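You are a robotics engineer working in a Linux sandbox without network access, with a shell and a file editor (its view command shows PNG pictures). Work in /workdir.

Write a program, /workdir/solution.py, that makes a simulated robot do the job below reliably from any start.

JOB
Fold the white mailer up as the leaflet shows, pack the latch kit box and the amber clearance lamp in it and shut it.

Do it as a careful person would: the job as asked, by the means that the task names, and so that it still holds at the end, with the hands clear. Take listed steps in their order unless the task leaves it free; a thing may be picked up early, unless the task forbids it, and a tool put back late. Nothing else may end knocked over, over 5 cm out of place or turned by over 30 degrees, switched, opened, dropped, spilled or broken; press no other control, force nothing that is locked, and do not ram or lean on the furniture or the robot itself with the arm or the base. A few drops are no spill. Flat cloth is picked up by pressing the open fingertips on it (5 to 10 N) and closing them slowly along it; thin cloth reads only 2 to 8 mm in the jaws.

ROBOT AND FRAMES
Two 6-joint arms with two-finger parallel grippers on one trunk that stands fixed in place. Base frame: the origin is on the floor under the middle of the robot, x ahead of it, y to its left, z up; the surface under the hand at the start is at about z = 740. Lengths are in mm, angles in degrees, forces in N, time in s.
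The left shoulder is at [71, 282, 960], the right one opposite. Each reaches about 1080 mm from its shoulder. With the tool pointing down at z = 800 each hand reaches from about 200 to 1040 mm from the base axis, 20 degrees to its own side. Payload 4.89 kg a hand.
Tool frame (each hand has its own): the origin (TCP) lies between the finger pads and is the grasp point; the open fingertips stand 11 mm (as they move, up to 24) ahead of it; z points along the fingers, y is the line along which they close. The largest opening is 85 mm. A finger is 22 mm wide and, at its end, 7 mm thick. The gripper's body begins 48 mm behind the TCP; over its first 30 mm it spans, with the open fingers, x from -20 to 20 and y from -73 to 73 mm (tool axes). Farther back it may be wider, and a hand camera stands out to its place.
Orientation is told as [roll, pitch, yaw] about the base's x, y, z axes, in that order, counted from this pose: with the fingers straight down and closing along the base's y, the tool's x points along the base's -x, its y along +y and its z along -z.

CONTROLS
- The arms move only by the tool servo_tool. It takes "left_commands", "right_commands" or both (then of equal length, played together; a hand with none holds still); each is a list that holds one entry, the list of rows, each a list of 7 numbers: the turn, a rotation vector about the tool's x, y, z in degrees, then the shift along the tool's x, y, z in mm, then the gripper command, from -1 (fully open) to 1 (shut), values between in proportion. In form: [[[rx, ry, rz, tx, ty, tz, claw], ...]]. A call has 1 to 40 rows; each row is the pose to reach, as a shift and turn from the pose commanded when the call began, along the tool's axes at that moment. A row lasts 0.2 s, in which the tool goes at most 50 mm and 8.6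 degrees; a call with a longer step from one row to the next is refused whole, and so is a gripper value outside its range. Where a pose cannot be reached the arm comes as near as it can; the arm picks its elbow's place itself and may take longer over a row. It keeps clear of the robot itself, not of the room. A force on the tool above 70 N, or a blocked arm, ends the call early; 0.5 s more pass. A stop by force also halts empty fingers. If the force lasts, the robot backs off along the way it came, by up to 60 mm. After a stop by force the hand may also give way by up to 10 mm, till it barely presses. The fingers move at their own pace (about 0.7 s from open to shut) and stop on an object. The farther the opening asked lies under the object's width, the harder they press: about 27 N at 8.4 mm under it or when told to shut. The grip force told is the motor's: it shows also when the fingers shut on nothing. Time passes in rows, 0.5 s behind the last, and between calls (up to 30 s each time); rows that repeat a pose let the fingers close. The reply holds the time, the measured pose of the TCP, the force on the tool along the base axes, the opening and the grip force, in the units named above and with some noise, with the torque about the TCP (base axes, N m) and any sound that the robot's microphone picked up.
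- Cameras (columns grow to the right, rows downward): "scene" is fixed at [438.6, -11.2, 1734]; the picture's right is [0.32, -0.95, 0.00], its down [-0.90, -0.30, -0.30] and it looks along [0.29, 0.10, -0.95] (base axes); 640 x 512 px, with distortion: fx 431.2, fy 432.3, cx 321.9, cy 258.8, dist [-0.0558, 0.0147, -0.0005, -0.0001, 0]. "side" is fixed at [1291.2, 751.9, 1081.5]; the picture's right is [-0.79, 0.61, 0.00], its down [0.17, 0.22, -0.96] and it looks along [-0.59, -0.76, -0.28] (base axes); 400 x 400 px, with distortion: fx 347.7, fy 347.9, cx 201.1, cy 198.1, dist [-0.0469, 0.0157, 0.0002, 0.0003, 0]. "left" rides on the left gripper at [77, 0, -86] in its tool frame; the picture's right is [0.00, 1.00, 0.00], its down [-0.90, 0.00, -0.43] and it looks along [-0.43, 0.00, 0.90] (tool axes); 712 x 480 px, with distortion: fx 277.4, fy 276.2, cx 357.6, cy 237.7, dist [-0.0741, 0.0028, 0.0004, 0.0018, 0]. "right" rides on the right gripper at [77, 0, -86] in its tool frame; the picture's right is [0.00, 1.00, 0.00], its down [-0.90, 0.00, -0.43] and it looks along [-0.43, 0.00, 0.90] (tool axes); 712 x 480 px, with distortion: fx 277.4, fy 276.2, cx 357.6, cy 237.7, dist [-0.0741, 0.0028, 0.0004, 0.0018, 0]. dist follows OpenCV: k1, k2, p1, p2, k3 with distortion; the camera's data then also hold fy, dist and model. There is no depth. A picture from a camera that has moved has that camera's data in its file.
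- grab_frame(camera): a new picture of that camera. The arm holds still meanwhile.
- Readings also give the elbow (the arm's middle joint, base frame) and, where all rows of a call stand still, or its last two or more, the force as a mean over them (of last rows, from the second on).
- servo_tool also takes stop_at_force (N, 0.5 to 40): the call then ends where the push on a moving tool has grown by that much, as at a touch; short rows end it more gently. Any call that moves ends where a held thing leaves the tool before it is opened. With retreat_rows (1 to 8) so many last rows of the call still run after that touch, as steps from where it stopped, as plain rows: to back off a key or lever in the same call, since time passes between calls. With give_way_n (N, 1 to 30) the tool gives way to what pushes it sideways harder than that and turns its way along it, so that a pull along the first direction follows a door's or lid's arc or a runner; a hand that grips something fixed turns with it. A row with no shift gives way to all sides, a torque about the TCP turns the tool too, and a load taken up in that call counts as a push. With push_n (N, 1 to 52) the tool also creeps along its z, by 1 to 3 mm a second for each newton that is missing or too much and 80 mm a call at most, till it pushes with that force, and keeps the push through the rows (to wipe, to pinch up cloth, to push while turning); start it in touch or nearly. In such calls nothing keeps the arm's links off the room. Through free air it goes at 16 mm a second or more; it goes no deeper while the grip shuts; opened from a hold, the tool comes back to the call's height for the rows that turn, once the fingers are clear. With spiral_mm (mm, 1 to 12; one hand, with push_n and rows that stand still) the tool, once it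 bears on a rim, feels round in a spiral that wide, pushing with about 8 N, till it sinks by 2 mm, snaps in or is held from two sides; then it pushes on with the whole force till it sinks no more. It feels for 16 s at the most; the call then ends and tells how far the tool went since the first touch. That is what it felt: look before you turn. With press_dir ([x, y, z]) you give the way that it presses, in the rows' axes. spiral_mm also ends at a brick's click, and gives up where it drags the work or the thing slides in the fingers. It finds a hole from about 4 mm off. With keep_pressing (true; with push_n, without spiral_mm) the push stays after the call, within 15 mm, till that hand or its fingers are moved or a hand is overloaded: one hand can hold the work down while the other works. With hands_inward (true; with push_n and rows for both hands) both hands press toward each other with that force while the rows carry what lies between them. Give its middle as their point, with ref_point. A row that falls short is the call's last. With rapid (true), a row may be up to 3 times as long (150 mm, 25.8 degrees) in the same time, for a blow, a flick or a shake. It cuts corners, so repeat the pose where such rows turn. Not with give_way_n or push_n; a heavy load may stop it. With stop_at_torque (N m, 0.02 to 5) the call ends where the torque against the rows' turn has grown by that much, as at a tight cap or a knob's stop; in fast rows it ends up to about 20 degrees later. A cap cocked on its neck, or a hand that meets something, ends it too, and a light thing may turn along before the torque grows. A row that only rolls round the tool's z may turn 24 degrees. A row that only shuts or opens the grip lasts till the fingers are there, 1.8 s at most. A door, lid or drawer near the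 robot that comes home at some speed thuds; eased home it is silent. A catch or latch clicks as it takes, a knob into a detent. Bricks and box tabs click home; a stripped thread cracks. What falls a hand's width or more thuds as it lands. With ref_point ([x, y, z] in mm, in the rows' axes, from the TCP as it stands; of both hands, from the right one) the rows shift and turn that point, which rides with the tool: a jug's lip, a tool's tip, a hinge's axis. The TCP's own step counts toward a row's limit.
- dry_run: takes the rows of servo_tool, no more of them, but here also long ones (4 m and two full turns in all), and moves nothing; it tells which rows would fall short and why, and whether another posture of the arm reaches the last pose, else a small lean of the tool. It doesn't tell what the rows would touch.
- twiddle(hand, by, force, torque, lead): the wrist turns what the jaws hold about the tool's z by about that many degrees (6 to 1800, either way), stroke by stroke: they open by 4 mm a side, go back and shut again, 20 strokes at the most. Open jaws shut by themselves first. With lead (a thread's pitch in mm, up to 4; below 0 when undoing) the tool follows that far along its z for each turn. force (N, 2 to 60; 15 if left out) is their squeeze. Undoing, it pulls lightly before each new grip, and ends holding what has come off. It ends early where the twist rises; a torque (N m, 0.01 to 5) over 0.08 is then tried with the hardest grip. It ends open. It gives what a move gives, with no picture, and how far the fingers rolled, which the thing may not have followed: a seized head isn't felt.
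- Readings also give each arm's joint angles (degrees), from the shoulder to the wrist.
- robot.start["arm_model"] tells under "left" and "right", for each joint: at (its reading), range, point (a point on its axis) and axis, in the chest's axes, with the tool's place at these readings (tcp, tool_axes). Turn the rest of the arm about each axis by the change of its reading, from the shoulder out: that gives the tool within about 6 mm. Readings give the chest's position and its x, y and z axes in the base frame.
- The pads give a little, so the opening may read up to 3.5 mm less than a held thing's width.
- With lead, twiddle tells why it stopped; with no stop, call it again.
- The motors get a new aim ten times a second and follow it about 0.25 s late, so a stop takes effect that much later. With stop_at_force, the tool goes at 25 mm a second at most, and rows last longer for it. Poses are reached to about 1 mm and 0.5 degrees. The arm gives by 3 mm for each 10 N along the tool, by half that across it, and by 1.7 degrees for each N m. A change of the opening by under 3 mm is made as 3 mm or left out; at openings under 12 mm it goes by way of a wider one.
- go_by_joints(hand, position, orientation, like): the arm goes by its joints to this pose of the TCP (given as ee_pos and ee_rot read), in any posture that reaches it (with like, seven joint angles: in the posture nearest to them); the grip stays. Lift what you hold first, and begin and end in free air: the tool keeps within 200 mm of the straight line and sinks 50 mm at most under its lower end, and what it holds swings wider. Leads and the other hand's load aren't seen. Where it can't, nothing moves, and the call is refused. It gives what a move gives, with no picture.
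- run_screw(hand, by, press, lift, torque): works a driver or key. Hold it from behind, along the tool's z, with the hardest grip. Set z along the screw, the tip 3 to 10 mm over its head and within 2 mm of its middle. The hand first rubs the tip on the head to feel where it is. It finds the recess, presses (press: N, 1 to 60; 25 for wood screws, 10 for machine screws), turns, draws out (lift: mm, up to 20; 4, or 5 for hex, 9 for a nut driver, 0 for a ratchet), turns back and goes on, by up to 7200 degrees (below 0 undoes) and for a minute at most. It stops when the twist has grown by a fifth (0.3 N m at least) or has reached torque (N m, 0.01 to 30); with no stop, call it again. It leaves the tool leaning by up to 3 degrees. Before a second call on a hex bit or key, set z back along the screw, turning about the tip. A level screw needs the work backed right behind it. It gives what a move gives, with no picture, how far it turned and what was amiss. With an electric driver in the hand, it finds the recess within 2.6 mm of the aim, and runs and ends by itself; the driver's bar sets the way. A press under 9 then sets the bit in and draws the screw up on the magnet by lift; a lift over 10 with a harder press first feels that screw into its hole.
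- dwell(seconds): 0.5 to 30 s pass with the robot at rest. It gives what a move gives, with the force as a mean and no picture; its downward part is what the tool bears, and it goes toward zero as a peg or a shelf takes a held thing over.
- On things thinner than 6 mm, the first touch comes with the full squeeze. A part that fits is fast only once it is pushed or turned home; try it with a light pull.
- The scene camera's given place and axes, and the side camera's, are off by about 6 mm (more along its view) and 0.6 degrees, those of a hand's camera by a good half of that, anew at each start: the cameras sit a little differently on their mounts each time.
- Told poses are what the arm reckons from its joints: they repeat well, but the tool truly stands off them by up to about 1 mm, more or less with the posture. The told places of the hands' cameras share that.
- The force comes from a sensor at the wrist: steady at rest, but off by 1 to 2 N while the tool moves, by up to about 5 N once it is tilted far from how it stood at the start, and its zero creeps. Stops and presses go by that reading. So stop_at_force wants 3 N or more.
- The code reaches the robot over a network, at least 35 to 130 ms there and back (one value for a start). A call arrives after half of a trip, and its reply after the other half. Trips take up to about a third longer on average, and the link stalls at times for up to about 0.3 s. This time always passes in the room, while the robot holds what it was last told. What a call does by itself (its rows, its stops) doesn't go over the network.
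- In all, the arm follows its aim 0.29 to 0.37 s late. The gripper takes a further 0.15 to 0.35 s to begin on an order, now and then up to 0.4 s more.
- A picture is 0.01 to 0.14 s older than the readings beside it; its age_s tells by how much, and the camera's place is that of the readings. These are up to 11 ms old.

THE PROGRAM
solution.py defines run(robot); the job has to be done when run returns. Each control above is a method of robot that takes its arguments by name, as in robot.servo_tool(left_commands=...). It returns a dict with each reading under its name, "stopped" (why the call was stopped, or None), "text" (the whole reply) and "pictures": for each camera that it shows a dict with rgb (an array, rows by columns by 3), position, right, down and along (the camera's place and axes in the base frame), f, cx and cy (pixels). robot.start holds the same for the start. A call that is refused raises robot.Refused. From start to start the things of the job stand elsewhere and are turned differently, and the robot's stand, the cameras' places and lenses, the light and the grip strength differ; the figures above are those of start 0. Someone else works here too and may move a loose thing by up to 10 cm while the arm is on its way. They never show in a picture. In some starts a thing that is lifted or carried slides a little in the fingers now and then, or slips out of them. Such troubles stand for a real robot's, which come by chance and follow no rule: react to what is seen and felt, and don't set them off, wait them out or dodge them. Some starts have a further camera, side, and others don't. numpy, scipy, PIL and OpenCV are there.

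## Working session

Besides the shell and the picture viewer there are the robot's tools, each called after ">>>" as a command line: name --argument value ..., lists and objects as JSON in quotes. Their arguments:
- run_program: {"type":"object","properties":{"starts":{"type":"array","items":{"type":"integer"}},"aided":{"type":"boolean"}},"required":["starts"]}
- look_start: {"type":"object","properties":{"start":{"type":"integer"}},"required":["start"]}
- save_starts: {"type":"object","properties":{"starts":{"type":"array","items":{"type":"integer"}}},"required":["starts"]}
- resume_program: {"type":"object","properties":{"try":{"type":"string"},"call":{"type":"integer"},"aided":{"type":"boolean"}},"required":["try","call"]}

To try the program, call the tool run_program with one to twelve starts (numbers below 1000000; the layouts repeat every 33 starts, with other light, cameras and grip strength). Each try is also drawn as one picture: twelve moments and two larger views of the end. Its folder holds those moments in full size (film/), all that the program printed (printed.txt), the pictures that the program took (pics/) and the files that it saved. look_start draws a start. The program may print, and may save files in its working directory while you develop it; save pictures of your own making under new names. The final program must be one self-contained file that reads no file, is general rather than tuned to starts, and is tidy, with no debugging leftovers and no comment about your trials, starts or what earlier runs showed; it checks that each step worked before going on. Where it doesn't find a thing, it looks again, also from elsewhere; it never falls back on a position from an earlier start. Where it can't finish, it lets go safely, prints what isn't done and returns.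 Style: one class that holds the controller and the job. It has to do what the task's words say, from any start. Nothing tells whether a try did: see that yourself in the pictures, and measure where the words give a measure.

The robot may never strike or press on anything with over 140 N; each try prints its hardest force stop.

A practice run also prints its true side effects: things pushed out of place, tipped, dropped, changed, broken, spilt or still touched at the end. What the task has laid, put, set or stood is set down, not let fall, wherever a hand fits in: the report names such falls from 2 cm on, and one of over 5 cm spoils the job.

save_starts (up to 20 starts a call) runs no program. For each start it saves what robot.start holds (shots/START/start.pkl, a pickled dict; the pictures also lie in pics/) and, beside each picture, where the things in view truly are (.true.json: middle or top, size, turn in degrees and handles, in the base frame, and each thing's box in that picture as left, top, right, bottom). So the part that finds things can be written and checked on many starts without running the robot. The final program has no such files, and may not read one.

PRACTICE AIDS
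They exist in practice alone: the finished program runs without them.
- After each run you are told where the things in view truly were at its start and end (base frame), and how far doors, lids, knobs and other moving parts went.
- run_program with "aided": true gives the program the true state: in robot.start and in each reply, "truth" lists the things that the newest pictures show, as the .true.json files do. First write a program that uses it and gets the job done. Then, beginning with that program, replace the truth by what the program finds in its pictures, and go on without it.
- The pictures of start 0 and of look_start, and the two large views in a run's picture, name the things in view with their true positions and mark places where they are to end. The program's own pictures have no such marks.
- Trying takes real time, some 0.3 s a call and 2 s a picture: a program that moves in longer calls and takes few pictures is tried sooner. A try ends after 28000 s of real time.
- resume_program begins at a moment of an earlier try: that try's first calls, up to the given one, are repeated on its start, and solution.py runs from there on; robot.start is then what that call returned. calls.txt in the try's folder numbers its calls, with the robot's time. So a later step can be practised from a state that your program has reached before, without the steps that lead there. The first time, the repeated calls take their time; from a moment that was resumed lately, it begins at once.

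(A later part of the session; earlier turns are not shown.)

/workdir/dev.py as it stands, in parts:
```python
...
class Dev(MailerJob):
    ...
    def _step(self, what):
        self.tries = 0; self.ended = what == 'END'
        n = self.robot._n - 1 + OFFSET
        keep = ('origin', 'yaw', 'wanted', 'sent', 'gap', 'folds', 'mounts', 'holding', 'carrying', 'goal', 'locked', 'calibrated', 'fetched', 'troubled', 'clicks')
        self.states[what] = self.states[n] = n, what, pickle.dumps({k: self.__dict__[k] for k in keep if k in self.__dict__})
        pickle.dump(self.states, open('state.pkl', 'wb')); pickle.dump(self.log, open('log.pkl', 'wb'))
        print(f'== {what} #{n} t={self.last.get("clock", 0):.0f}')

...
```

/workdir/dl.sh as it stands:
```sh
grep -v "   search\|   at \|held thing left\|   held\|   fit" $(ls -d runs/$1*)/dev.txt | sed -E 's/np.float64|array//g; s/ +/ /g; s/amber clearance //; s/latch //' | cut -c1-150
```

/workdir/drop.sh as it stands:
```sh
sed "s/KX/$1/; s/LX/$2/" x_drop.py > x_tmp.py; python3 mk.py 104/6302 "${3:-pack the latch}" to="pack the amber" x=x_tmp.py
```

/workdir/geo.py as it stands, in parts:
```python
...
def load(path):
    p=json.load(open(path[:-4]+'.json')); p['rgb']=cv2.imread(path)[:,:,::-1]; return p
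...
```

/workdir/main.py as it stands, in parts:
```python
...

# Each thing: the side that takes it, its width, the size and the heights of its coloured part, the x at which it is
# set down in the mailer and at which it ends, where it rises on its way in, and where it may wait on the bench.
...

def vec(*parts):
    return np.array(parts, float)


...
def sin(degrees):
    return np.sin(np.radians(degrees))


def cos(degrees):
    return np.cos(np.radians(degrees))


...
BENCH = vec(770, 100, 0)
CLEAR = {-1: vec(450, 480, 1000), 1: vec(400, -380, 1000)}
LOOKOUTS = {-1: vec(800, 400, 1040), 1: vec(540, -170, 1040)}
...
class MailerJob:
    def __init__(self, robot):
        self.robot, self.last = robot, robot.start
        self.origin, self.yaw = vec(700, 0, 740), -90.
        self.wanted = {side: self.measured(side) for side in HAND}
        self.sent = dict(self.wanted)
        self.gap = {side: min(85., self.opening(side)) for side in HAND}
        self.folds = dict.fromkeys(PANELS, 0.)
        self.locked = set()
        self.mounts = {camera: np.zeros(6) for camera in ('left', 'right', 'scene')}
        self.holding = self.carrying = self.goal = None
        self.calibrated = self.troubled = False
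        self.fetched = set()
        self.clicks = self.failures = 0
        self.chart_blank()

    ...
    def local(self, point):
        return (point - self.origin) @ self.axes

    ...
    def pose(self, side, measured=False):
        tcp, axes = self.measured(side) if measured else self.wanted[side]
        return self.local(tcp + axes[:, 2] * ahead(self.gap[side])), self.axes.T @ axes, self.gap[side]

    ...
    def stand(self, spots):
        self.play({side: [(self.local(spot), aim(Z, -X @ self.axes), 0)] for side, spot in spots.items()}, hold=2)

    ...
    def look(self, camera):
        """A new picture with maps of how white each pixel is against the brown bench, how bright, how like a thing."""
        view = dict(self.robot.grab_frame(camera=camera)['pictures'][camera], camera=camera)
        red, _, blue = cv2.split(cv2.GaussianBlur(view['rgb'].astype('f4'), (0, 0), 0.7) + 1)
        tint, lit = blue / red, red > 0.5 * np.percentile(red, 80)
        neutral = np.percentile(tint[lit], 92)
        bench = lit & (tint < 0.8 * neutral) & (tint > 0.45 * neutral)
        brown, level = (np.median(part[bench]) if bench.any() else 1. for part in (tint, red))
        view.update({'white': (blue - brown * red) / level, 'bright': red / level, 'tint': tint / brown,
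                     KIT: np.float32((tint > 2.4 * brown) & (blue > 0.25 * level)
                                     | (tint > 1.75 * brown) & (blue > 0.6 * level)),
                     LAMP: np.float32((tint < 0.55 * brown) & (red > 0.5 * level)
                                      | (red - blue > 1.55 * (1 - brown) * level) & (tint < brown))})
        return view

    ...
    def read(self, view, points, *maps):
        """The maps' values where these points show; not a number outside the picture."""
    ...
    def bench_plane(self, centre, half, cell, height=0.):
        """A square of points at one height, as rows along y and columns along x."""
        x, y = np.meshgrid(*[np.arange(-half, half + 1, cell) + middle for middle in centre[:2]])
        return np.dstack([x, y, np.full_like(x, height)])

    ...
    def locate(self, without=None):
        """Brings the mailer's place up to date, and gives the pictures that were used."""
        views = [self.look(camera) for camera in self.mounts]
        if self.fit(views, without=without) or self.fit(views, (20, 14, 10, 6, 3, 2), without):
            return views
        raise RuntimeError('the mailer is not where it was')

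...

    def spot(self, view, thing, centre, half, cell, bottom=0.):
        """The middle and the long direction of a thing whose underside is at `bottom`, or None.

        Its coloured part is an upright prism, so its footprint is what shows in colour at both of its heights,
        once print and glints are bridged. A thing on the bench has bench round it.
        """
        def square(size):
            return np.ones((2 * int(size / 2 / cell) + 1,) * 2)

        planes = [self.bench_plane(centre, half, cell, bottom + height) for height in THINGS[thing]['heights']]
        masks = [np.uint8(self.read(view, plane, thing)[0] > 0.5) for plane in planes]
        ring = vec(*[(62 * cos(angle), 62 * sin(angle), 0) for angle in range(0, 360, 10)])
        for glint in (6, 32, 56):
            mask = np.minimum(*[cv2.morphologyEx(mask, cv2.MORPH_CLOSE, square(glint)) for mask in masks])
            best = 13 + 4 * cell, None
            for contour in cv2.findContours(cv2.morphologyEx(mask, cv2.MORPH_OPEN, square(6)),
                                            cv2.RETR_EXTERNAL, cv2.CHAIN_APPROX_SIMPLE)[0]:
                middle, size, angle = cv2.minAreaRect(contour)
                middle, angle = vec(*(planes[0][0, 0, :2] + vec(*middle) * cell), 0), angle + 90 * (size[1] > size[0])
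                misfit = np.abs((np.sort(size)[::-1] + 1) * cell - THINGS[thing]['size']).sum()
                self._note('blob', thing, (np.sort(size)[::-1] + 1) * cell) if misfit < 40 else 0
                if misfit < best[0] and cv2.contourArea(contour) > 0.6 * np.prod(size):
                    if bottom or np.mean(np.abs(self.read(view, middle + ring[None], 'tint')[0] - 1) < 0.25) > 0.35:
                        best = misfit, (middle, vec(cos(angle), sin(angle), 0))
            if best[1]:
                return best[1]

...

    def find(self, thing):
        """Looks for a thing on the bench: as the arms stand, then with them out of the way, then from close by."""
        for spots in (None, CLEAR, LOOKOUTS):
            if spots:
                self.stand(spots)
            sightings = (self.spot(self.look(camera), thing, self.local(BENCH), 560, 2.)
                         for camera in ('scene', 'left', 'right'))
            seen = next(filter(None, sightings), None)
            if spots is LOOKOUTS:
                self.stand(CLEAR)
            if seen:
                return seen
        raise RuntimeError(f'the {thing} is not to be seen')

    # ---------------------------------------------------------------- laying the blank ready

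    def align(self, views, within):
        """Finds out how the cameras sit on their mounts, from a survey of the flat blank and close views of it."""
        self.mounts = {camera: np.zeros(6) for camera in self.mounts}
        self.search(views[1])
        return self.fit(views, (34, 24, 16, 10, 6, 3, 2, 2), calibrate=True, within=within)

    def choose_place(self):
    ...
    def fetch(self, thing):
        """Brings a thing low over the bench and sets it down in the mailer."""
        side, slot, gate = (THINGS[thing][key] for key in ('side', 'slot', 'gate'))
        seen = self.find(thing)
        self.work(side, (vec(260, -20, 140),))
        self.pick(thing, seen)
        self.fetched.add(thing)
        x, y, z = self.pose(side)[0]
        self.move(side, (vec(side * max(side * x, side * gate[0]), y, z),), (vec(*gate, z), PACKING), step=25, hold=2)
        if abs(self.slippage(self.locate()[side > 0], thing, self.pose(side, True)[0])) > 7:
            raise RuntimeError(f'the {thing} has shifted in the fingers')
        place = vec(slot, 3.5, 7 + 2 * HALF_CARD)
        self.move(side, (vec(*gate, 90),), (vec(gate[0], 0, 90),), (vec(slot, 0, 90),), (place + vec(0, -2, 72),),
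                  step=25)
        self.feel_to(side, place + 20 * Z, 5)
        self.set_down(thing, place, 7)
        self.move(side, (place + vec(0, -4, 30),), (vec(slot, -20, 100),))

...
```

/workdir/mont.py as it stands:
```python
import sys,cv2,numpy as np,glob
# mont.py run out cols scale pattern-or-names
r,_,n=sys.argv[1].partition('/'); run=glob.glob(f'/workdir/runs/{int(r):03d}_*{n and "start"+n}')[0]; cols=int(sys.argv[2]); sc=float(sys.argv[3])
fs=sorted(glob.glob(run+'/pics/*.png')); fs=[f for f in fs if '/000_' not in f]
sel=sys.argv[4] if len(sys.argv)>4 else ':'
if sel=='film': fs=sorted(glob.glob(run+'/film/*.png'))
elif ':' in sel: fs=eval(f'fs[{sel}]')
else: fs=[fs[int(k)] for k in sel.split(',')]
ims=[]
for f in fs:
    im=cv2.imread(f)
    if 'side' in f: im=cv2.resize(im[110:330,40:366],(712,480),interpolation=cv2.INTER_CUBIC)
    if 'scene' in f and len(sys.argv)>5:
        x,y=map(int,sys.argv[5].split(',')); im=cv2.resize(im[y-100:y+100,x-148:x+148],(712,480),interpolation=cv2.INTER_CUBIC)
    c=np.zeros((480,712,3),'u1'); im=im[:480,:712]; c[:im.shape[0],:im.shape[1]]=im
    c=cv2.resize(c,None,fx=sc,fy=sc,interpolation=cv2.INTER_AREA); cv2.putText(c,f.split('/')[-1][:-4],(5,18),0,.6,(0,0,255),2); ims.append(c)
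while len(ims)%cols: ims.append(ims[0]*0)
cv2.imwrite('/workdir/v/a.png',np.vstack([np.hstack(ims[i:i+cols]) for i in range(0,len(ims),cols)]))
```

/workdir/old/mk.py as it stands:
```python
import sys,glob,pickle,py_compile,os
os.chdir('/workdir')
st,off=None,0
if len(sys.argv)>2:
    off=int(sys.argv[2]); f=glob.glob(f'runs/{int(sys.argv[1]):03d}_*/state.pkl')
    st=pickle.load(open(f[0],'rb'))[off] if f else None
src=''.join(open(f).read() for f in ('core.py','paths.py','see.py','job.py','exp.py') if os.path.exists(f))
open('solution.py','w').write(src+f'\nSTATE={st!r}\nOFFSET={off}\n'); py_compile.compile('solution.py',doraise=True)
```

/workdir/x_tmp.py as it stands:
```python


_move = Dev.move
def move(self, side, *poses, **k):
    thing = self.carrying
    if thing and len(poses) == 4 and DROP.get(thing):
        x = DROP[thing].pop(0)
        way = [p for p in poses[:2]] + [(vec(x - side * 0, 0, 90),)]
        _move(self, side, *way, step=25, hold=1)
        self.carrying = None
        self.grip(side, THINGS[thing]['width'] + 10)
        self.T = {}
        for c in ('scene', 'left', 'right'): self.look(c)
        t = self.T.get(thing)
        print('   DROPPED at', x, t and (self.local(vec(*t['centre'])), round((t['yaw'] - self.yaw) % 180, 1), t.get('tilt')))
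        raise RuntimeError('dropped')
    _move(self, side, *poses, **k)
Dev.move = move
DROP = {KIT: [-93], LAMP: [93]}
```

```bash
cd /workdir && sh dl.sh 108 | head -70
```

```text
== pack the kit box #401 t=741
 seen kit box (([-376.5, 233.1]), (164.1)) true (([-377.6, 233.4, 8.7]), (163.8), 0)
 grip l [-375.5 233.4 5.8] F[-0. -1.1 2.9] g48.0 
 overhang 42
 DROPPED at -93 (([-143.2, 2.5, 8.7]), (89.6), 180)
Trouble: dropped
 trouble l [-93.1 -0.1 89.7] F[0.7 0.1 1.1] g58.3 
 FAILED pack ('kit box',)
 seen kit box None true (([-143.2, 2.7, 8.7]), (89.6), 180)
 seen kit box None true (([-143.2, 2.7, 8.7]), (89.6), 180)
 on top l [-143.1 23. 20. ] F[ 1. -1.6 7.5] g0.0 
 dragged l [-286.1 146.6 20. ] F[ 3.6 -1.8 7. ] g0.0 
 seen kit box (([-282. , 126.2]), (92.7)) true (([-143.2, 2.7, 8.7]), (89.6), 180)
 seen kit box (([-283.5, 125.7]), (92.7)) true (([-143.2, 2.7, 8.7]), (89.6), 180)
 grip l [-282.4 126.7 6.9] F[0.9 0.4 1. ] g48.0 
 overhang 45
 down l [-17.8 3.6 9.5] F[0.6 0.7 1.2] g48.0 
 seen kit box (([-18. , 3.5]), (90.0)) true (([-17.2, 1.9, 11.7]), (89.7), 180)
 on top l [-19.1 4.9 24.3] F[-0.1 -1.1 8.4] g0.0 r [ 96.6 -16.7 62.3] F[ 3.6 -1.7 21.1] g51.1 
 dragged l [-43.4 6. 24. ] F[5.7 0.5 8.2] g0.0 r [ 96.5 -16.7 62.3] F[ 3.1 -1.5 21. ] g51.1 
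 seen kit box (([-39.5, 4.5]), (90.0)) true (([-40.6, 3.1, 11.7]), (89.9), 180)
== pack the lamp #508 t=898
 seen lamp (([ 172.3, -221.5]), (145.8)) true (([ 172.6, -221.3, 8.7]), (145.9), 0)
 grip r [ 171.3 -221.6 6.8] F[-0.5 0.7 0.1] g36.0 
 overhang 42
 DROPPED at 93 (([137.2, -1.8, 8.7]), (89.8), 180)
Trouble: dropped
 trouble r [93.2 0.2 90.5] F[-0.5 0.3 -1. ] g45.6 
 FAILED pack ('lamp',)
 seen lamp None true (([137.1, -1.6, 8.7]), (89.8), 180)
 seen lamp None true (([137.2, -1.8, 8.7]), (89.8), 180)
Trouble: the lamp is not to be seen
 trouble l [-407.7 -325.1 259.3] F[0.5 0.3 0.7] g0.0 r [ 439.5 -169.8 258.5] F[-0.8 -0.7 0.5] g0.0 
 FAILED pack ('lamp',)
 seen lamp None true (([136.7, -1.8, 8.7]), (89.8), 180)
 seen lamp None true (([136.9, -1.8, 8.7]), (89.8), 180)
Trouble: the lamp is not to be seen
 trouble l [-407.7 -325.4 259.3] F[ 0.7 -0.1 0.8] g0.0 r [ 439.6 -169.1 259.5] F[-0.6 -0.1 0. ] g0.0 
 FAILED pack ('lamp',)
 seen lamp None true (([136.9, -1.5, 8.7]), (89.8), 180)
 seen lamp None true (([137. , -1.8, 8.7]), (89.7), 180)
Trouble: the lamp is not to be seen
 trouble l [-407.8 -325.1 259.6] F[0.6 0.1 0.9] g0.0 r [ 439.5 -169.4 260.8] F[-0.7 -1.3 -0.1] g0.0 
 FAILED pack ('lamp',)
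 seen lamp None true (([137.2, -1.5, 8.7]), (89.8), 180)
 seen lamp None true (([137.2, -1.7, 8.7]), (89.8), 180)
Trouble: the lamp is not to be seen
 trouble l [-407.7 -325.6 260.7] F[ 0.2 -0.3 0.9] g0.0 r [ 438.6 -169.9 260.2] F[-0.7 -0.2 -0.5] g0.0 
 FAILED pack ('lamp',)
 seen lamp None true (([137. , -1.7, 8.7]), (89.8), 180)
 seen lamp None true (([137.1, -1.7, 8.7]), (89.7), 180)
Trouble: the lamp is not to be seen
 trouble l [-407.9 -325.2 260.3] F[ 0. -0.2 0.8] g0.0 r [ 439.5 -169.3 259.9] F[-1.2 -1. 0.1] g0.0 
 FAILED pack ('lamp',)
Not done: pack the lamp
== END #658 t=1044
```

```bash
cd /workdir && ls runs/108_start6302/pics/*.png | grep -v /000_ | tail -14 | xargs -n1 basename | tr '\n' ' '; python3 mont.py 108 3 0.6 -10,-7,-1 370,280
```

```text
690_right.png 691_scene.png 693_left.png 694_right.png 695_scene.png 697_scene.png 698_left.png 699_right.png 701_scene.png 702_left.png 703_right.png 705_scene.png 706_left.png 707_right.png 
```

View /workdir/v/a.png

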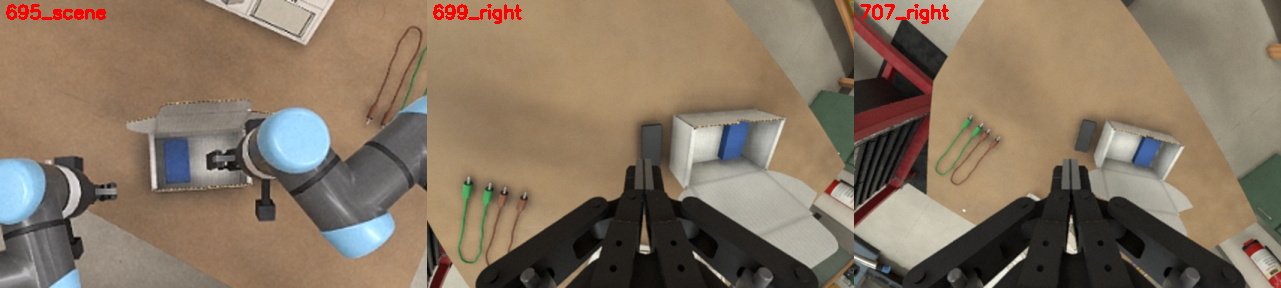

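```bash
cd /workdir && python3 - <<'EOF'
s=open('main.py').read()
old=s[s.index("# Each thing:"):s.index("def vec(")]
new='''# Each thing: the side that takes it, its width, the x at which it is set down in the mailer and at which it ends,
# where it rises on its way in, where it may wait on the bench, and its faces (size and heights of a coloured part).
# The lamp shows its grey face only if it has slipped from the fingers and turned over.
KIT, LAMP = 'latch kit box', 'amber clearance lamp'
THINGS = {KIT: dict(side=-1, width=48, slot=-18, berth=-42, gate=(-225, -20), aside=(-290, 130), faces=('blue',)),
          LAMP: dict(side=1, width=36, slot=24, berth=24, gate=(130, -150), aside=(170, -205), faces=('amber', 'grey'))}
FACES = {'blue': ((85, 48), (0, 18)), 'amber': ((82, 29), (8, 17)), 'grey': ((90, 36), (9, 17))}


'''
s=s.replace(old,new)
s=s.replace('''                     KIT: np.float32((tint > 2.4 * brown) & (blue > 0.25 * level)
                                     | (tint > 1.75 * brown) & (blue > 0.6 * level)),
                     LAMP: np.float32((tint < 0.55 * brown) & (red > 0.5 * level)
                                      | (red - blue > 1.55 * (1 - brown) * level) & (tint < brown))})
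''','''                     'blue': np.float32((tint > 2.4 * brown) & (blue > 0.25 * level)
                                        | (tint > 1.75 * brown) & (blue > 0.6 * level)),
                     'amber': np.float32((tint < 0.55 * brown) & (red > 0.5 * level)
                                         | (red - blue > 1.55 * (1 - brown) * level) & (tint < brown)),
                     'grey': np.float32((tint > 1.2 * brown) & (tint < 1.9 * brown) & (red < 0.6 * level))})
''')
s=s.replace("how bright, how like a thing.","how bright, and of colours.")
old=s[s.index("    def spot("):s.index("    def find(")]
new='''    def footprint(self, view, face, centre, half, cell, bottom):
        """The middle and the long direction of a thing that shows this face and lies at `bottom`, or None.

        Its coloured part is an upright prism, so its footprint is what shows in colour at both of its heights,
        once print and glints are bridged. A thing on the bench has bench round it.
        """
        def square(size):
            return np.ones((2 * int(size / 2 / cell) + 1,) * 2)

        planes = [self.bench_plane(centre, half, cell, bottom + height) for height in FACES[face][1]]
        masks = [np.uint8(self.read(view, plane, face)[0] > 0.5) for plane in planes]
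        ring = vec(*[(62 * cos(angle), 62 * sin(angle), 0) for angle in range(0, 360, 10)])
        for glint in (6, 32, 56):
            mask = np.minimum(*[cv2.morphologyEx(mask, cv2.MORPH_CLOSE, square(glint)) for mask in masks])
            best = 13 + 4 * cell, None
            for contour in cv2.findContours(cv2.morphologyEx(mask, cv2.MORPH_OPEN, square(6)),
                                            cv2.RETR_EXTERNAL, cv2.CHAIN_APPROX_SIMPLE)[0]:
                middle, size, angle = cv2.minAreaRect(contour)
                middle, angle = vec(*(planes[0][0, 0, :2] + vec(*middle) * cell), 0), angle + 90 * (size[1] > size[0])
                misfit = np.abs((np.sort(size)[::-1] + 1) * cell - FACES[face][0]).sum()
                self._note('blob', face, (np.sort(size)[::-1] + 1) * cell) if misfit < 40 else 0
                if misfit < best[0] and cv2.contourArea(contour) > 0.6 * np.prod(size):
                    if bottom or np.mean(np.abs(self.read(view, middle + ring[None], 'tint')[0] - 1) < 0.25) > 0.35:
                        best = misfit, (middle, vec(cos(angle), sin(angle), 0))
            if best[1]:
                return best[1]

    def spot(self, view, thing, centre, half, cell, bottom=0.):
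        """The footprint of a thing, or None. The face that it shows is kept in mind."""
        for face in THINGS[thing]['faces'][:2 if self.failures and thing in self.fetched else 1]:
            seen = self.footprint(view, face, centre, half, cell, bottom)
            if seen:
                self.face = face
                return seen

    def slippage(self, view, tip):
        """How far a thing that is held for packing has moved, by the lower edge of its near end, which cannot glare."""
        (length, _), (lower, _) = FACES[self.face]
        strip = self.bench_plane(tip, 70, 1., tip[2] - 3.5 + lower)[:71, 62:79]
        overhang = 70 - np.argmax((self.read(view, strip, self.face)[0] > 0.5).mean(1) > 0.5)
        self._note('overhang', overhang)
        return overhang - length / 2

'''
s=s.replace(old,new)
s=s.replace("self.slippage(self.locate()[side > 0], thing, self.pose(side, True)[0])","self.slippage(self.locate()[side > 0], self.pose(side, True)[0])")
s=s.replace("self.holding = self.carrying = self.goal = None","self.holding = self.carrying = self.goal = self.face = None")
open('main.py','w').write(s)
EOF
cat lib.py | head -40; cat > t14.py <<'EOF'
import pickle,glob,json,sys,numpy as np,cv2
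ns={}; exec(open('main.py').read(),ns)
J=ns['MailerJob']; 
class K(J):
    def _note(self,*a): print('     ',*a)
class R:
    start=pickle.load(open('shots/0/start.pkl','rb'))
    def grab_frame(self,camera): return {'pictures':{camera:self.v}}
r=R(); j=K(r)
S=pickle.load(open('runs/108_start6302/state.pkl','rb')); j.__dict__.update(pickle.loads(S['END'][2]))
for f in sorted(glob.glob('runs/108_start6302/pics/*.png'))[-14:]:
    cam=f[:-4].split('_')[-1]; d=json.load(open(f[:-4]+'.json')); d={k:(np.array(v) if isinstance(v,list) else v) for k,v in d.items()}
    d['rgb']=cv2.imread(f)[...,::-1]; r.v=d; v=j.look(cam)
    p=np.array([[[137.,-2,17],[137,20,17],[137,-25,17]]])
    print(f[-14:], np.round(j.read(v,p,'tint','bright'),2).tolist(), j.footprint(v,'grey',j.local(ns['BENCH']),560,2.,0.))
EOF
python3 t14.py
```

```text
"""offline use of main.py's vision"""
import pickle,glob,json,numpy as np,cv2
from geo import load,start,truth
STATE=None;OFFSET=0;FIRST=LAST=None;LOOK=LENIENT=False;VERBOSE=True;TRIES=9
exec(open('/workdir/main.py').read()+open('/workdir/dev.py').read())
class FR:
    start=start(0); Refused=ValueError; _n=1
    def grab_frame(s,camera): return {'pictures':{camera:s.pic}}
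def job():
    return Dev(FR())
def view(s,p,cam=None):
    if isinstance(p,str): cam=p[:-4].split('_')[-1]; p=load(p)
    s.robot.pic=p; return s.look(cam)
def pix(s,v,P):
    h,w=v['rgb'].shape[:2]; U,V=np.meshgrid(np.arange(w,dtype='f4'),np.arange(h,dtype='f4'))
    u,vv=s.read(dict(v,U=U,V=V),P[None],'U','V'); return np.c_[u[0],vv[0]]
def draw(s,v,folds=None,reach=2,k=1.3):
    im=cv2.resize(np.ascontiguousarray(v['rgb'][:480,:,::-1]),None,fx=k,fy=k)
    found=s.match(v,folds or s.folds,reach)[0][1]
    read=s.read; every=[]
    s.read=lambda v,P,*m:(every.append(P[:,25]),read(v,P,*m))[1]; s.match(v,folds or s.folds,reach); del s.read
    for P,col in ((every[0] if every else [],(0,0,255)),(found,(0,255,0))):
      if len(P):
        for q in pix(s,v,P):
          if np.isfinite(q).all(): cv2.circle(im,tuple(np.int32((q+.5)*k*16-8)),16,col,-1,cv2.LINE_AA,4)
    c=np.zeros((int(480*k),int(712*k)+1,3),'u1'); c[:im.shape[0],:im.shape[1]]=im[:c.shape[0],:c.shape[1]]; return c
def sheet(ims,cols,f='/workdir/v/a.png'):
    ims=list(ims)
    while len(ims)%cols: ims.append(ims[0]*0)
    cv2.imwrite(f,np.vstack([np.hstack(ims[i:i+cols]) for i in range(0,len(ims),cols)]))
      blob grey [88. 40.]
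/690_right.png [[[1.5800000429153442, 1.559999942779541, 1.5800000429153442]], [[0.3799999952316284, 0.38999998569488525, 0.3799999952316284]]] (array([134.49897862,  -1.07899529,   0.        ]), array([6.123234e-17, 1.000000e+00, 0.000000e+00]))
      blob grey [68. 44.]
      blob grey [104.50297546  23.63998795]
      blob grey [80. 32.]
/691_scene.png [[[2.369999885559082, 2.430000066757202, 2.4800000190734863]], [[1.1299999952316284, 1.1100000143051147, 1.0099999904632568]]] (array([ 72.49897862, -85.07899529,   0.        ]), array([6.123234e-17, 1.000000e+00, 0.000000e+00]))
      blob grey [110.22568512  28.83281517]
      blob grey [106.89887238  17.54057407]
      blob grey [113.89276123  29.72241211]
      blob grey [113.89276123  29.72241211]
      blob grey [60. 32.]
s/693_left.png [[[1.409999966621399, 1.4299999475479126, 1.3899999856948853]], [[0.8500000238418579, 0.9200000166893005, 0.6399999856948853]]] None
      blob grey [87.99998474 33.99999619]
/694_right.png [[[1.559999942779541, 1.5700000524520874, 1.5800000429153442]], [[0.38999998569488525, 0.4000000059604645, 0.3799999952316284]]] (array([137.49897862,  -1.07899529,   0.        ]), array([6.123234e-17, 1.000000e+00, 0.000000e+00]))
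      blob grey [77.77635956 60.77830505]
      blob grey [104.  24.]
      blob grey [82. 32.]
      blob grey [104.  60.]
      blob grey [104.  60.]
/695_scene.png [[[2.0299999713897705, 2.440000057220459, 1.1699999570846558]], [[0.699999988079071, 0.6899999976158142, 0.5600000023841858]]] None
      blob grey [90. 40.]
      blob grey [69.08203888 19.88854408]
/697_scene.png [[[1.6200000047683716, 1.6100000143051147, 1.6200000047683716]], [[0.4000000059604645, 0.38999998569488525, 0.4300000071525574]]] (array([136.49897862,  -2.07899529,   0.        ]), array([6.123234e-17, 1.000000e+00, 0.000000e+00]))
      blob grey [80.70056915 21.09944916]
      blob grey [72.65974426 16.31083393]
      blob grey [80.70056915 21.09944916]
      blob grey [95.3299408  62.14295197]
      blob grey [80.70056915 21.09944916]
      blob grey [62.20092392 32.83761597]
s/698_left.png [[[1.4299999475479126, 1.4500000476837158, 1.4299999475479126]], [[1.0, 1.0399999618530273, 0.800000011920929]]] None
      blob grey [111.56266022  29.22221375]
      blob grey [70.24979401 33.03422165]
      blob grey [78. 42.]
      blob grey [110.65553284  39.23325348]
      blob grey [78. 42.]
/699_right.png [[[1.5499999523162842, 1.5399999618530273, 1.5499999523162842]], [[0.4099999964237213, 0.38999998569488525, 0.4399999976158142]]] None
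      blob grey [92. 40.]
      blob grey [92. 38.]
/701_scene.png [[[1.6299999952316284, 1.6200000047683716, 1.600000023841858]], [[0.46000000834465027, 0.4399999976158142, 0.47999998927116394]]] (array([136.49897862,  -1.07899529,   0.        ]), array([6.123234e-17, 1.000000e+00, 0.000000e+00]))
      blob grey [107.50034332  43.8607254 ]
s/702_left.png [[[1.2799999713897705, 1.4600000381469727, 1.2799999713897705]], [[1.0399999618530273, 1.0099999904632568, 0.5899999737739563]]] None
      blob grey [84. 32.]
      blob grey [94.03156281 64.91113281]
/703_right.png [[[1.6100000143051147, 1.5800000429153442, 1.590000033378601]], [[0.4099999964237213, 0.4099999964237213, 0.4300000071525574]]] (array([134.49897862,  -1.07899529,   0.        ]), array([6.123234e-17, 1.000000e+00, 0.000000e+00]))
      blob grey [92. 38.]
      blob grey [83.99998474 15.99999809]
      blob grey [92. 28.]
/705_scene.png [[[1.6200000047683716, 1.590000033378601, 1.6299999952316284]], [[0.4399999976158142, 0.4300000071525574, 0.44999998807907104]]] (array([137.49897862,  -1.07899529,   0.        ]), array([6.123234e-17, 1.000000e+00, 0.000000e+00]))
s/706_left.png [[[nan, nan, nan]], [[nan, nan, nan]]] None
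      blob grey [100.57979584  16.83997059]
      blob grey [87.99998474 35.99999237]
/707_right.png [[[1.5700000524520874, 1.5499999523162842, 1.5800000429153442]], [[0.4399999976158142, 0.41999998688697815, 0.46000000834465027]]] (array([136.49897862,  -1.07899529,   0.        ]), array([6.123234e-17, 1.000000e+00, 0.000000e+00]))
```

```bash
cd /workdir && python3 - <<'EOF'
s=open('main.py').read()
old=s[s.index("# Each thing:"):s.index("def vec(")]
new='''# Each thing: the side that takes it, its width, the x at which it is set down in the mailer and at which it ends,
# where it rises on its way in, where it may wait on the bench, and its colours from above and from below.
KIT, LAMP = 'latch kit box', 'amber clearance lamp'
THINGS = {KIT: dict(side=-1, width=48, slot=-18, berth=-42, gate=(-225, -20), aside=(-290, 130),
                    colours=('blue', 'blue')),
          LAMP: dict(side=1, width=36, slot=24, berth=24, gate=(130, -150), aside=(170, -205),
                     colours=('amber', 'grey'))}
# The part of a thing that has this colour: its length and width, and the heights between which it lies.
PARTS = {'blue': ((85, 48), (0, 18)), 'amber': ((82, 29), (8, 17)), 'grey': ((89, 36), (9, 17))}


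'''
s=s.replace(old,new)
old=s[s.index("    def footprint("):s.index("    # ---------------------------------------------------------------- laying")]
new='''    def colour(self, thing):
        return THINGS[thing]['colours'][thing in self.overturned]

    def spot(self, view, thing, centre, half, cell, bottom=0.):
        """The middle and the long direction of a thing whose underside is at `bottom`, or None.

        Its coloured part is an upright prism, so its footprint is what shows in colour at both of its heights,
        once print and glints are bridged. A thing on the bench has bench round it.
        """
        def square(size):
            return np.ones((2 * int(size / 2 / cell) + 1,) * 2)

        true_size, heights = PARTS[self.colour(thing)]
        planes = [self.bench_plane(centre, half, cell, bottom + height) for height in heights]
        masks = [np.uint8(self.read(view, plane, self.colour(thing))[0] > 0.5) for plane in planes]
        ring = vec(*[(62 * cos(angle), 62 * sin(angle), 0) for angle in range(0, 360, 10)])
        for glint in (6, 32, 56):
            mask = np.minimum(*[cv2.morphologyEx(mask, cv2.MORPH_CLOSE, square(glint)) for mask in masks])
            best = 13 + 4 * cell, None
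            for contour in cv2.findContours(cv2.morphologyEx(mask, cv2.MORPH_OPEN, square(6)),
                                            cv2.RETR_EXTERNAL, cv2.CHAIN_APPROX_SIMPLE)[0]:
                middle, size, angle = cv2.minAreaRect(contour)
                middle, angle = vec(*(planes[0][0, 0, :2] + vec(*middle) * cell), 0), angle + 90 * (size[1] > size[0])
                misfit = np.abs((np.sort(size)[::-1] + 1) * cell - true_size).sum()
                self._note('blob', thing, (np.sort(size)[::-1] + 1) * cell) if misfit < 40 else 0
                if misfit < best[0] and cv2.contourArea(contour) > 0.6 * np.prod(size):
                    if bottom or np.mean(np.abs(self.read(view, middle + ring[None], 'tint')[0] - 1) < 0.25) > 0.35:
                        best = misfit, (middle, vec(cos(angle), sin(angle), 0))
            if best[1]:
                return best[1]

    def slippage(self, view, thing, tip):
        """How far a thing that is held for packing has moved, by the lower edge of its near end, which cannot glare."""
        (length, _), (lower, _) = PARTS[self.colour(thing)]
        strip = self.bench_plane(tip, 70, 1., tip[2] - 3.5 + lower)[:71, 62:79]
        overhang = 70 - np.argmax((self.read(view, strip, self.colour(thing))[0] > 0.5).mean(1) > 0.5)
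        self._note('overhang', overhang)
        return overhang - length / 2

    def find(self, thing):
        """Looks for a thing on the bench: as the arms stand, then with them out of the way, then from close by.

        One that has slipped from the fingers and is nowhere to be seen is sought the other way up next time.
        """
        for spots in (None, CLEAR, LOOKOUTS):
            if spots:
                self.stand(spots)
            sightings = (self.spot(self.look(camera), thing, self.local(BENCH), 560, 2.)
                         for camera in ('scene', 'left', 'right'))
            seen = next(filter(None, sightings), None)
            if spots is LOOKOUTS:
                self.stand(CLEAR)
            if seen:
                return seen
        self.overturned ^= {thing} & self.fetched
        raise RuntimeError(f'the {thing} is not to be seen')

'''
s=s.replace(old,new)
s=s.replace("self.slippage(self.locate()[side > 0], self.pose(side, True)[0])","self.slippage(self.locate()[side > 0], thing, self.pose(side, True)[0])")
s=s.replace("self.holding = self.carrying = self.goal = self.face = None","self.holding = self.carrying = self.goal = None")
s=s.replace("        self.fetched = set()\n","        self.fetched, self.overturned = set(), set()\n")
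s=s.replace("(tint < 1.9 * brown) & (red < 0.6 * level)","(tint < 1.9 * brown) & (red < 0.7 * level)")
open('main.py','w').write(s)
EOF
sed -i "s/'fetched', 'troubled'/'fetched', 'overturned', 'troubled'/" dev.py; sh drop.sh -91 93 "pack the amber"
```

```text
resume 104_start6302 460 pack the amber clearance lamp
```

```bash
cd /workdir && wc -l main.py solution.py && cat drop.sh && cat mk.py && ls runs | tail -20
```

```text
  1301 main.py
  1478 solution.py
  2779 total
sed "s/KX/$1/; s/LX/$2/" x_drop.py > x_tmp.py; python3 mk.py 104/6302 "${3:-pack the latch}" to="pack the amber" x=x_tmp.py
"""mk.py [run[/start] step-prefix] [to=step-prefix] [look] [tries=N] | final"""
import sys,glob,pickle,py_compile,os,re
os.chdir('/workdir')
src=open('main.py').read()
if 'final' in sys.argv:
    src=''.join(l for l in src.splitlines(True) if not l.lstrip().startswith('self._'))
    assert 'self._' not in src
else:
    ns={}; exec(src,ns)
    class R: start=pickle.load(open('shots/0/start.pkl','rb'))
    names=[s[0] for s in ns['MailerJob'](R).plan()]
    full=lambda p:[n for n in names if n.startswith(p)][0]
    a=[x for x in sys.argv[1:] if '=' not in x and x not in('look','lenient','-v')]; kw=dict(x.split('=') for x in sys.argv[1:] if '=' in x)
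    st,off,first=None,0,None
    if a:
        r,_,n=a[0].partition('/'); d=glob.glob(f'runs/{int(r):03d}_*{n and "start"+n}')[0]; S=pickle.load(open(d+'/state.pkl','rb'))
        first=full(a[1]); off,_,st=S[first] if first in S else S['END']
        print('resume',d[5:],off,first)
    src+=open('dev.py').read()+(open(kw['x']).read() if 'x' in kw else '')+f'\nSTATE={st!r}\nOFFSET={off}\nFIRST={first!r}\nLAST={full(kw["to"]) if "to" in kw else None!r}\nLOOK={"look" in sys.argv}\nLENIENT={"lenient" in sys.argv}\nVERBOSE={"-v" in sys.argv}\nTRIES={kw.get("tries",9)}\n'
open('solution.py','w').write(src); py_compile.compile('solution.py',doraise=True)
100_start5227
101_start5227
102_start5227
103_start5227
104_start5089
104_start5227
104_start6026
104_start6060
104_start6095
104_start6129
104_start6164
104_start6198
104_start6232
104_start6268
104_start6302
104_start6349
105_start6302
106_start6302
107_start6268
108_start6302
```

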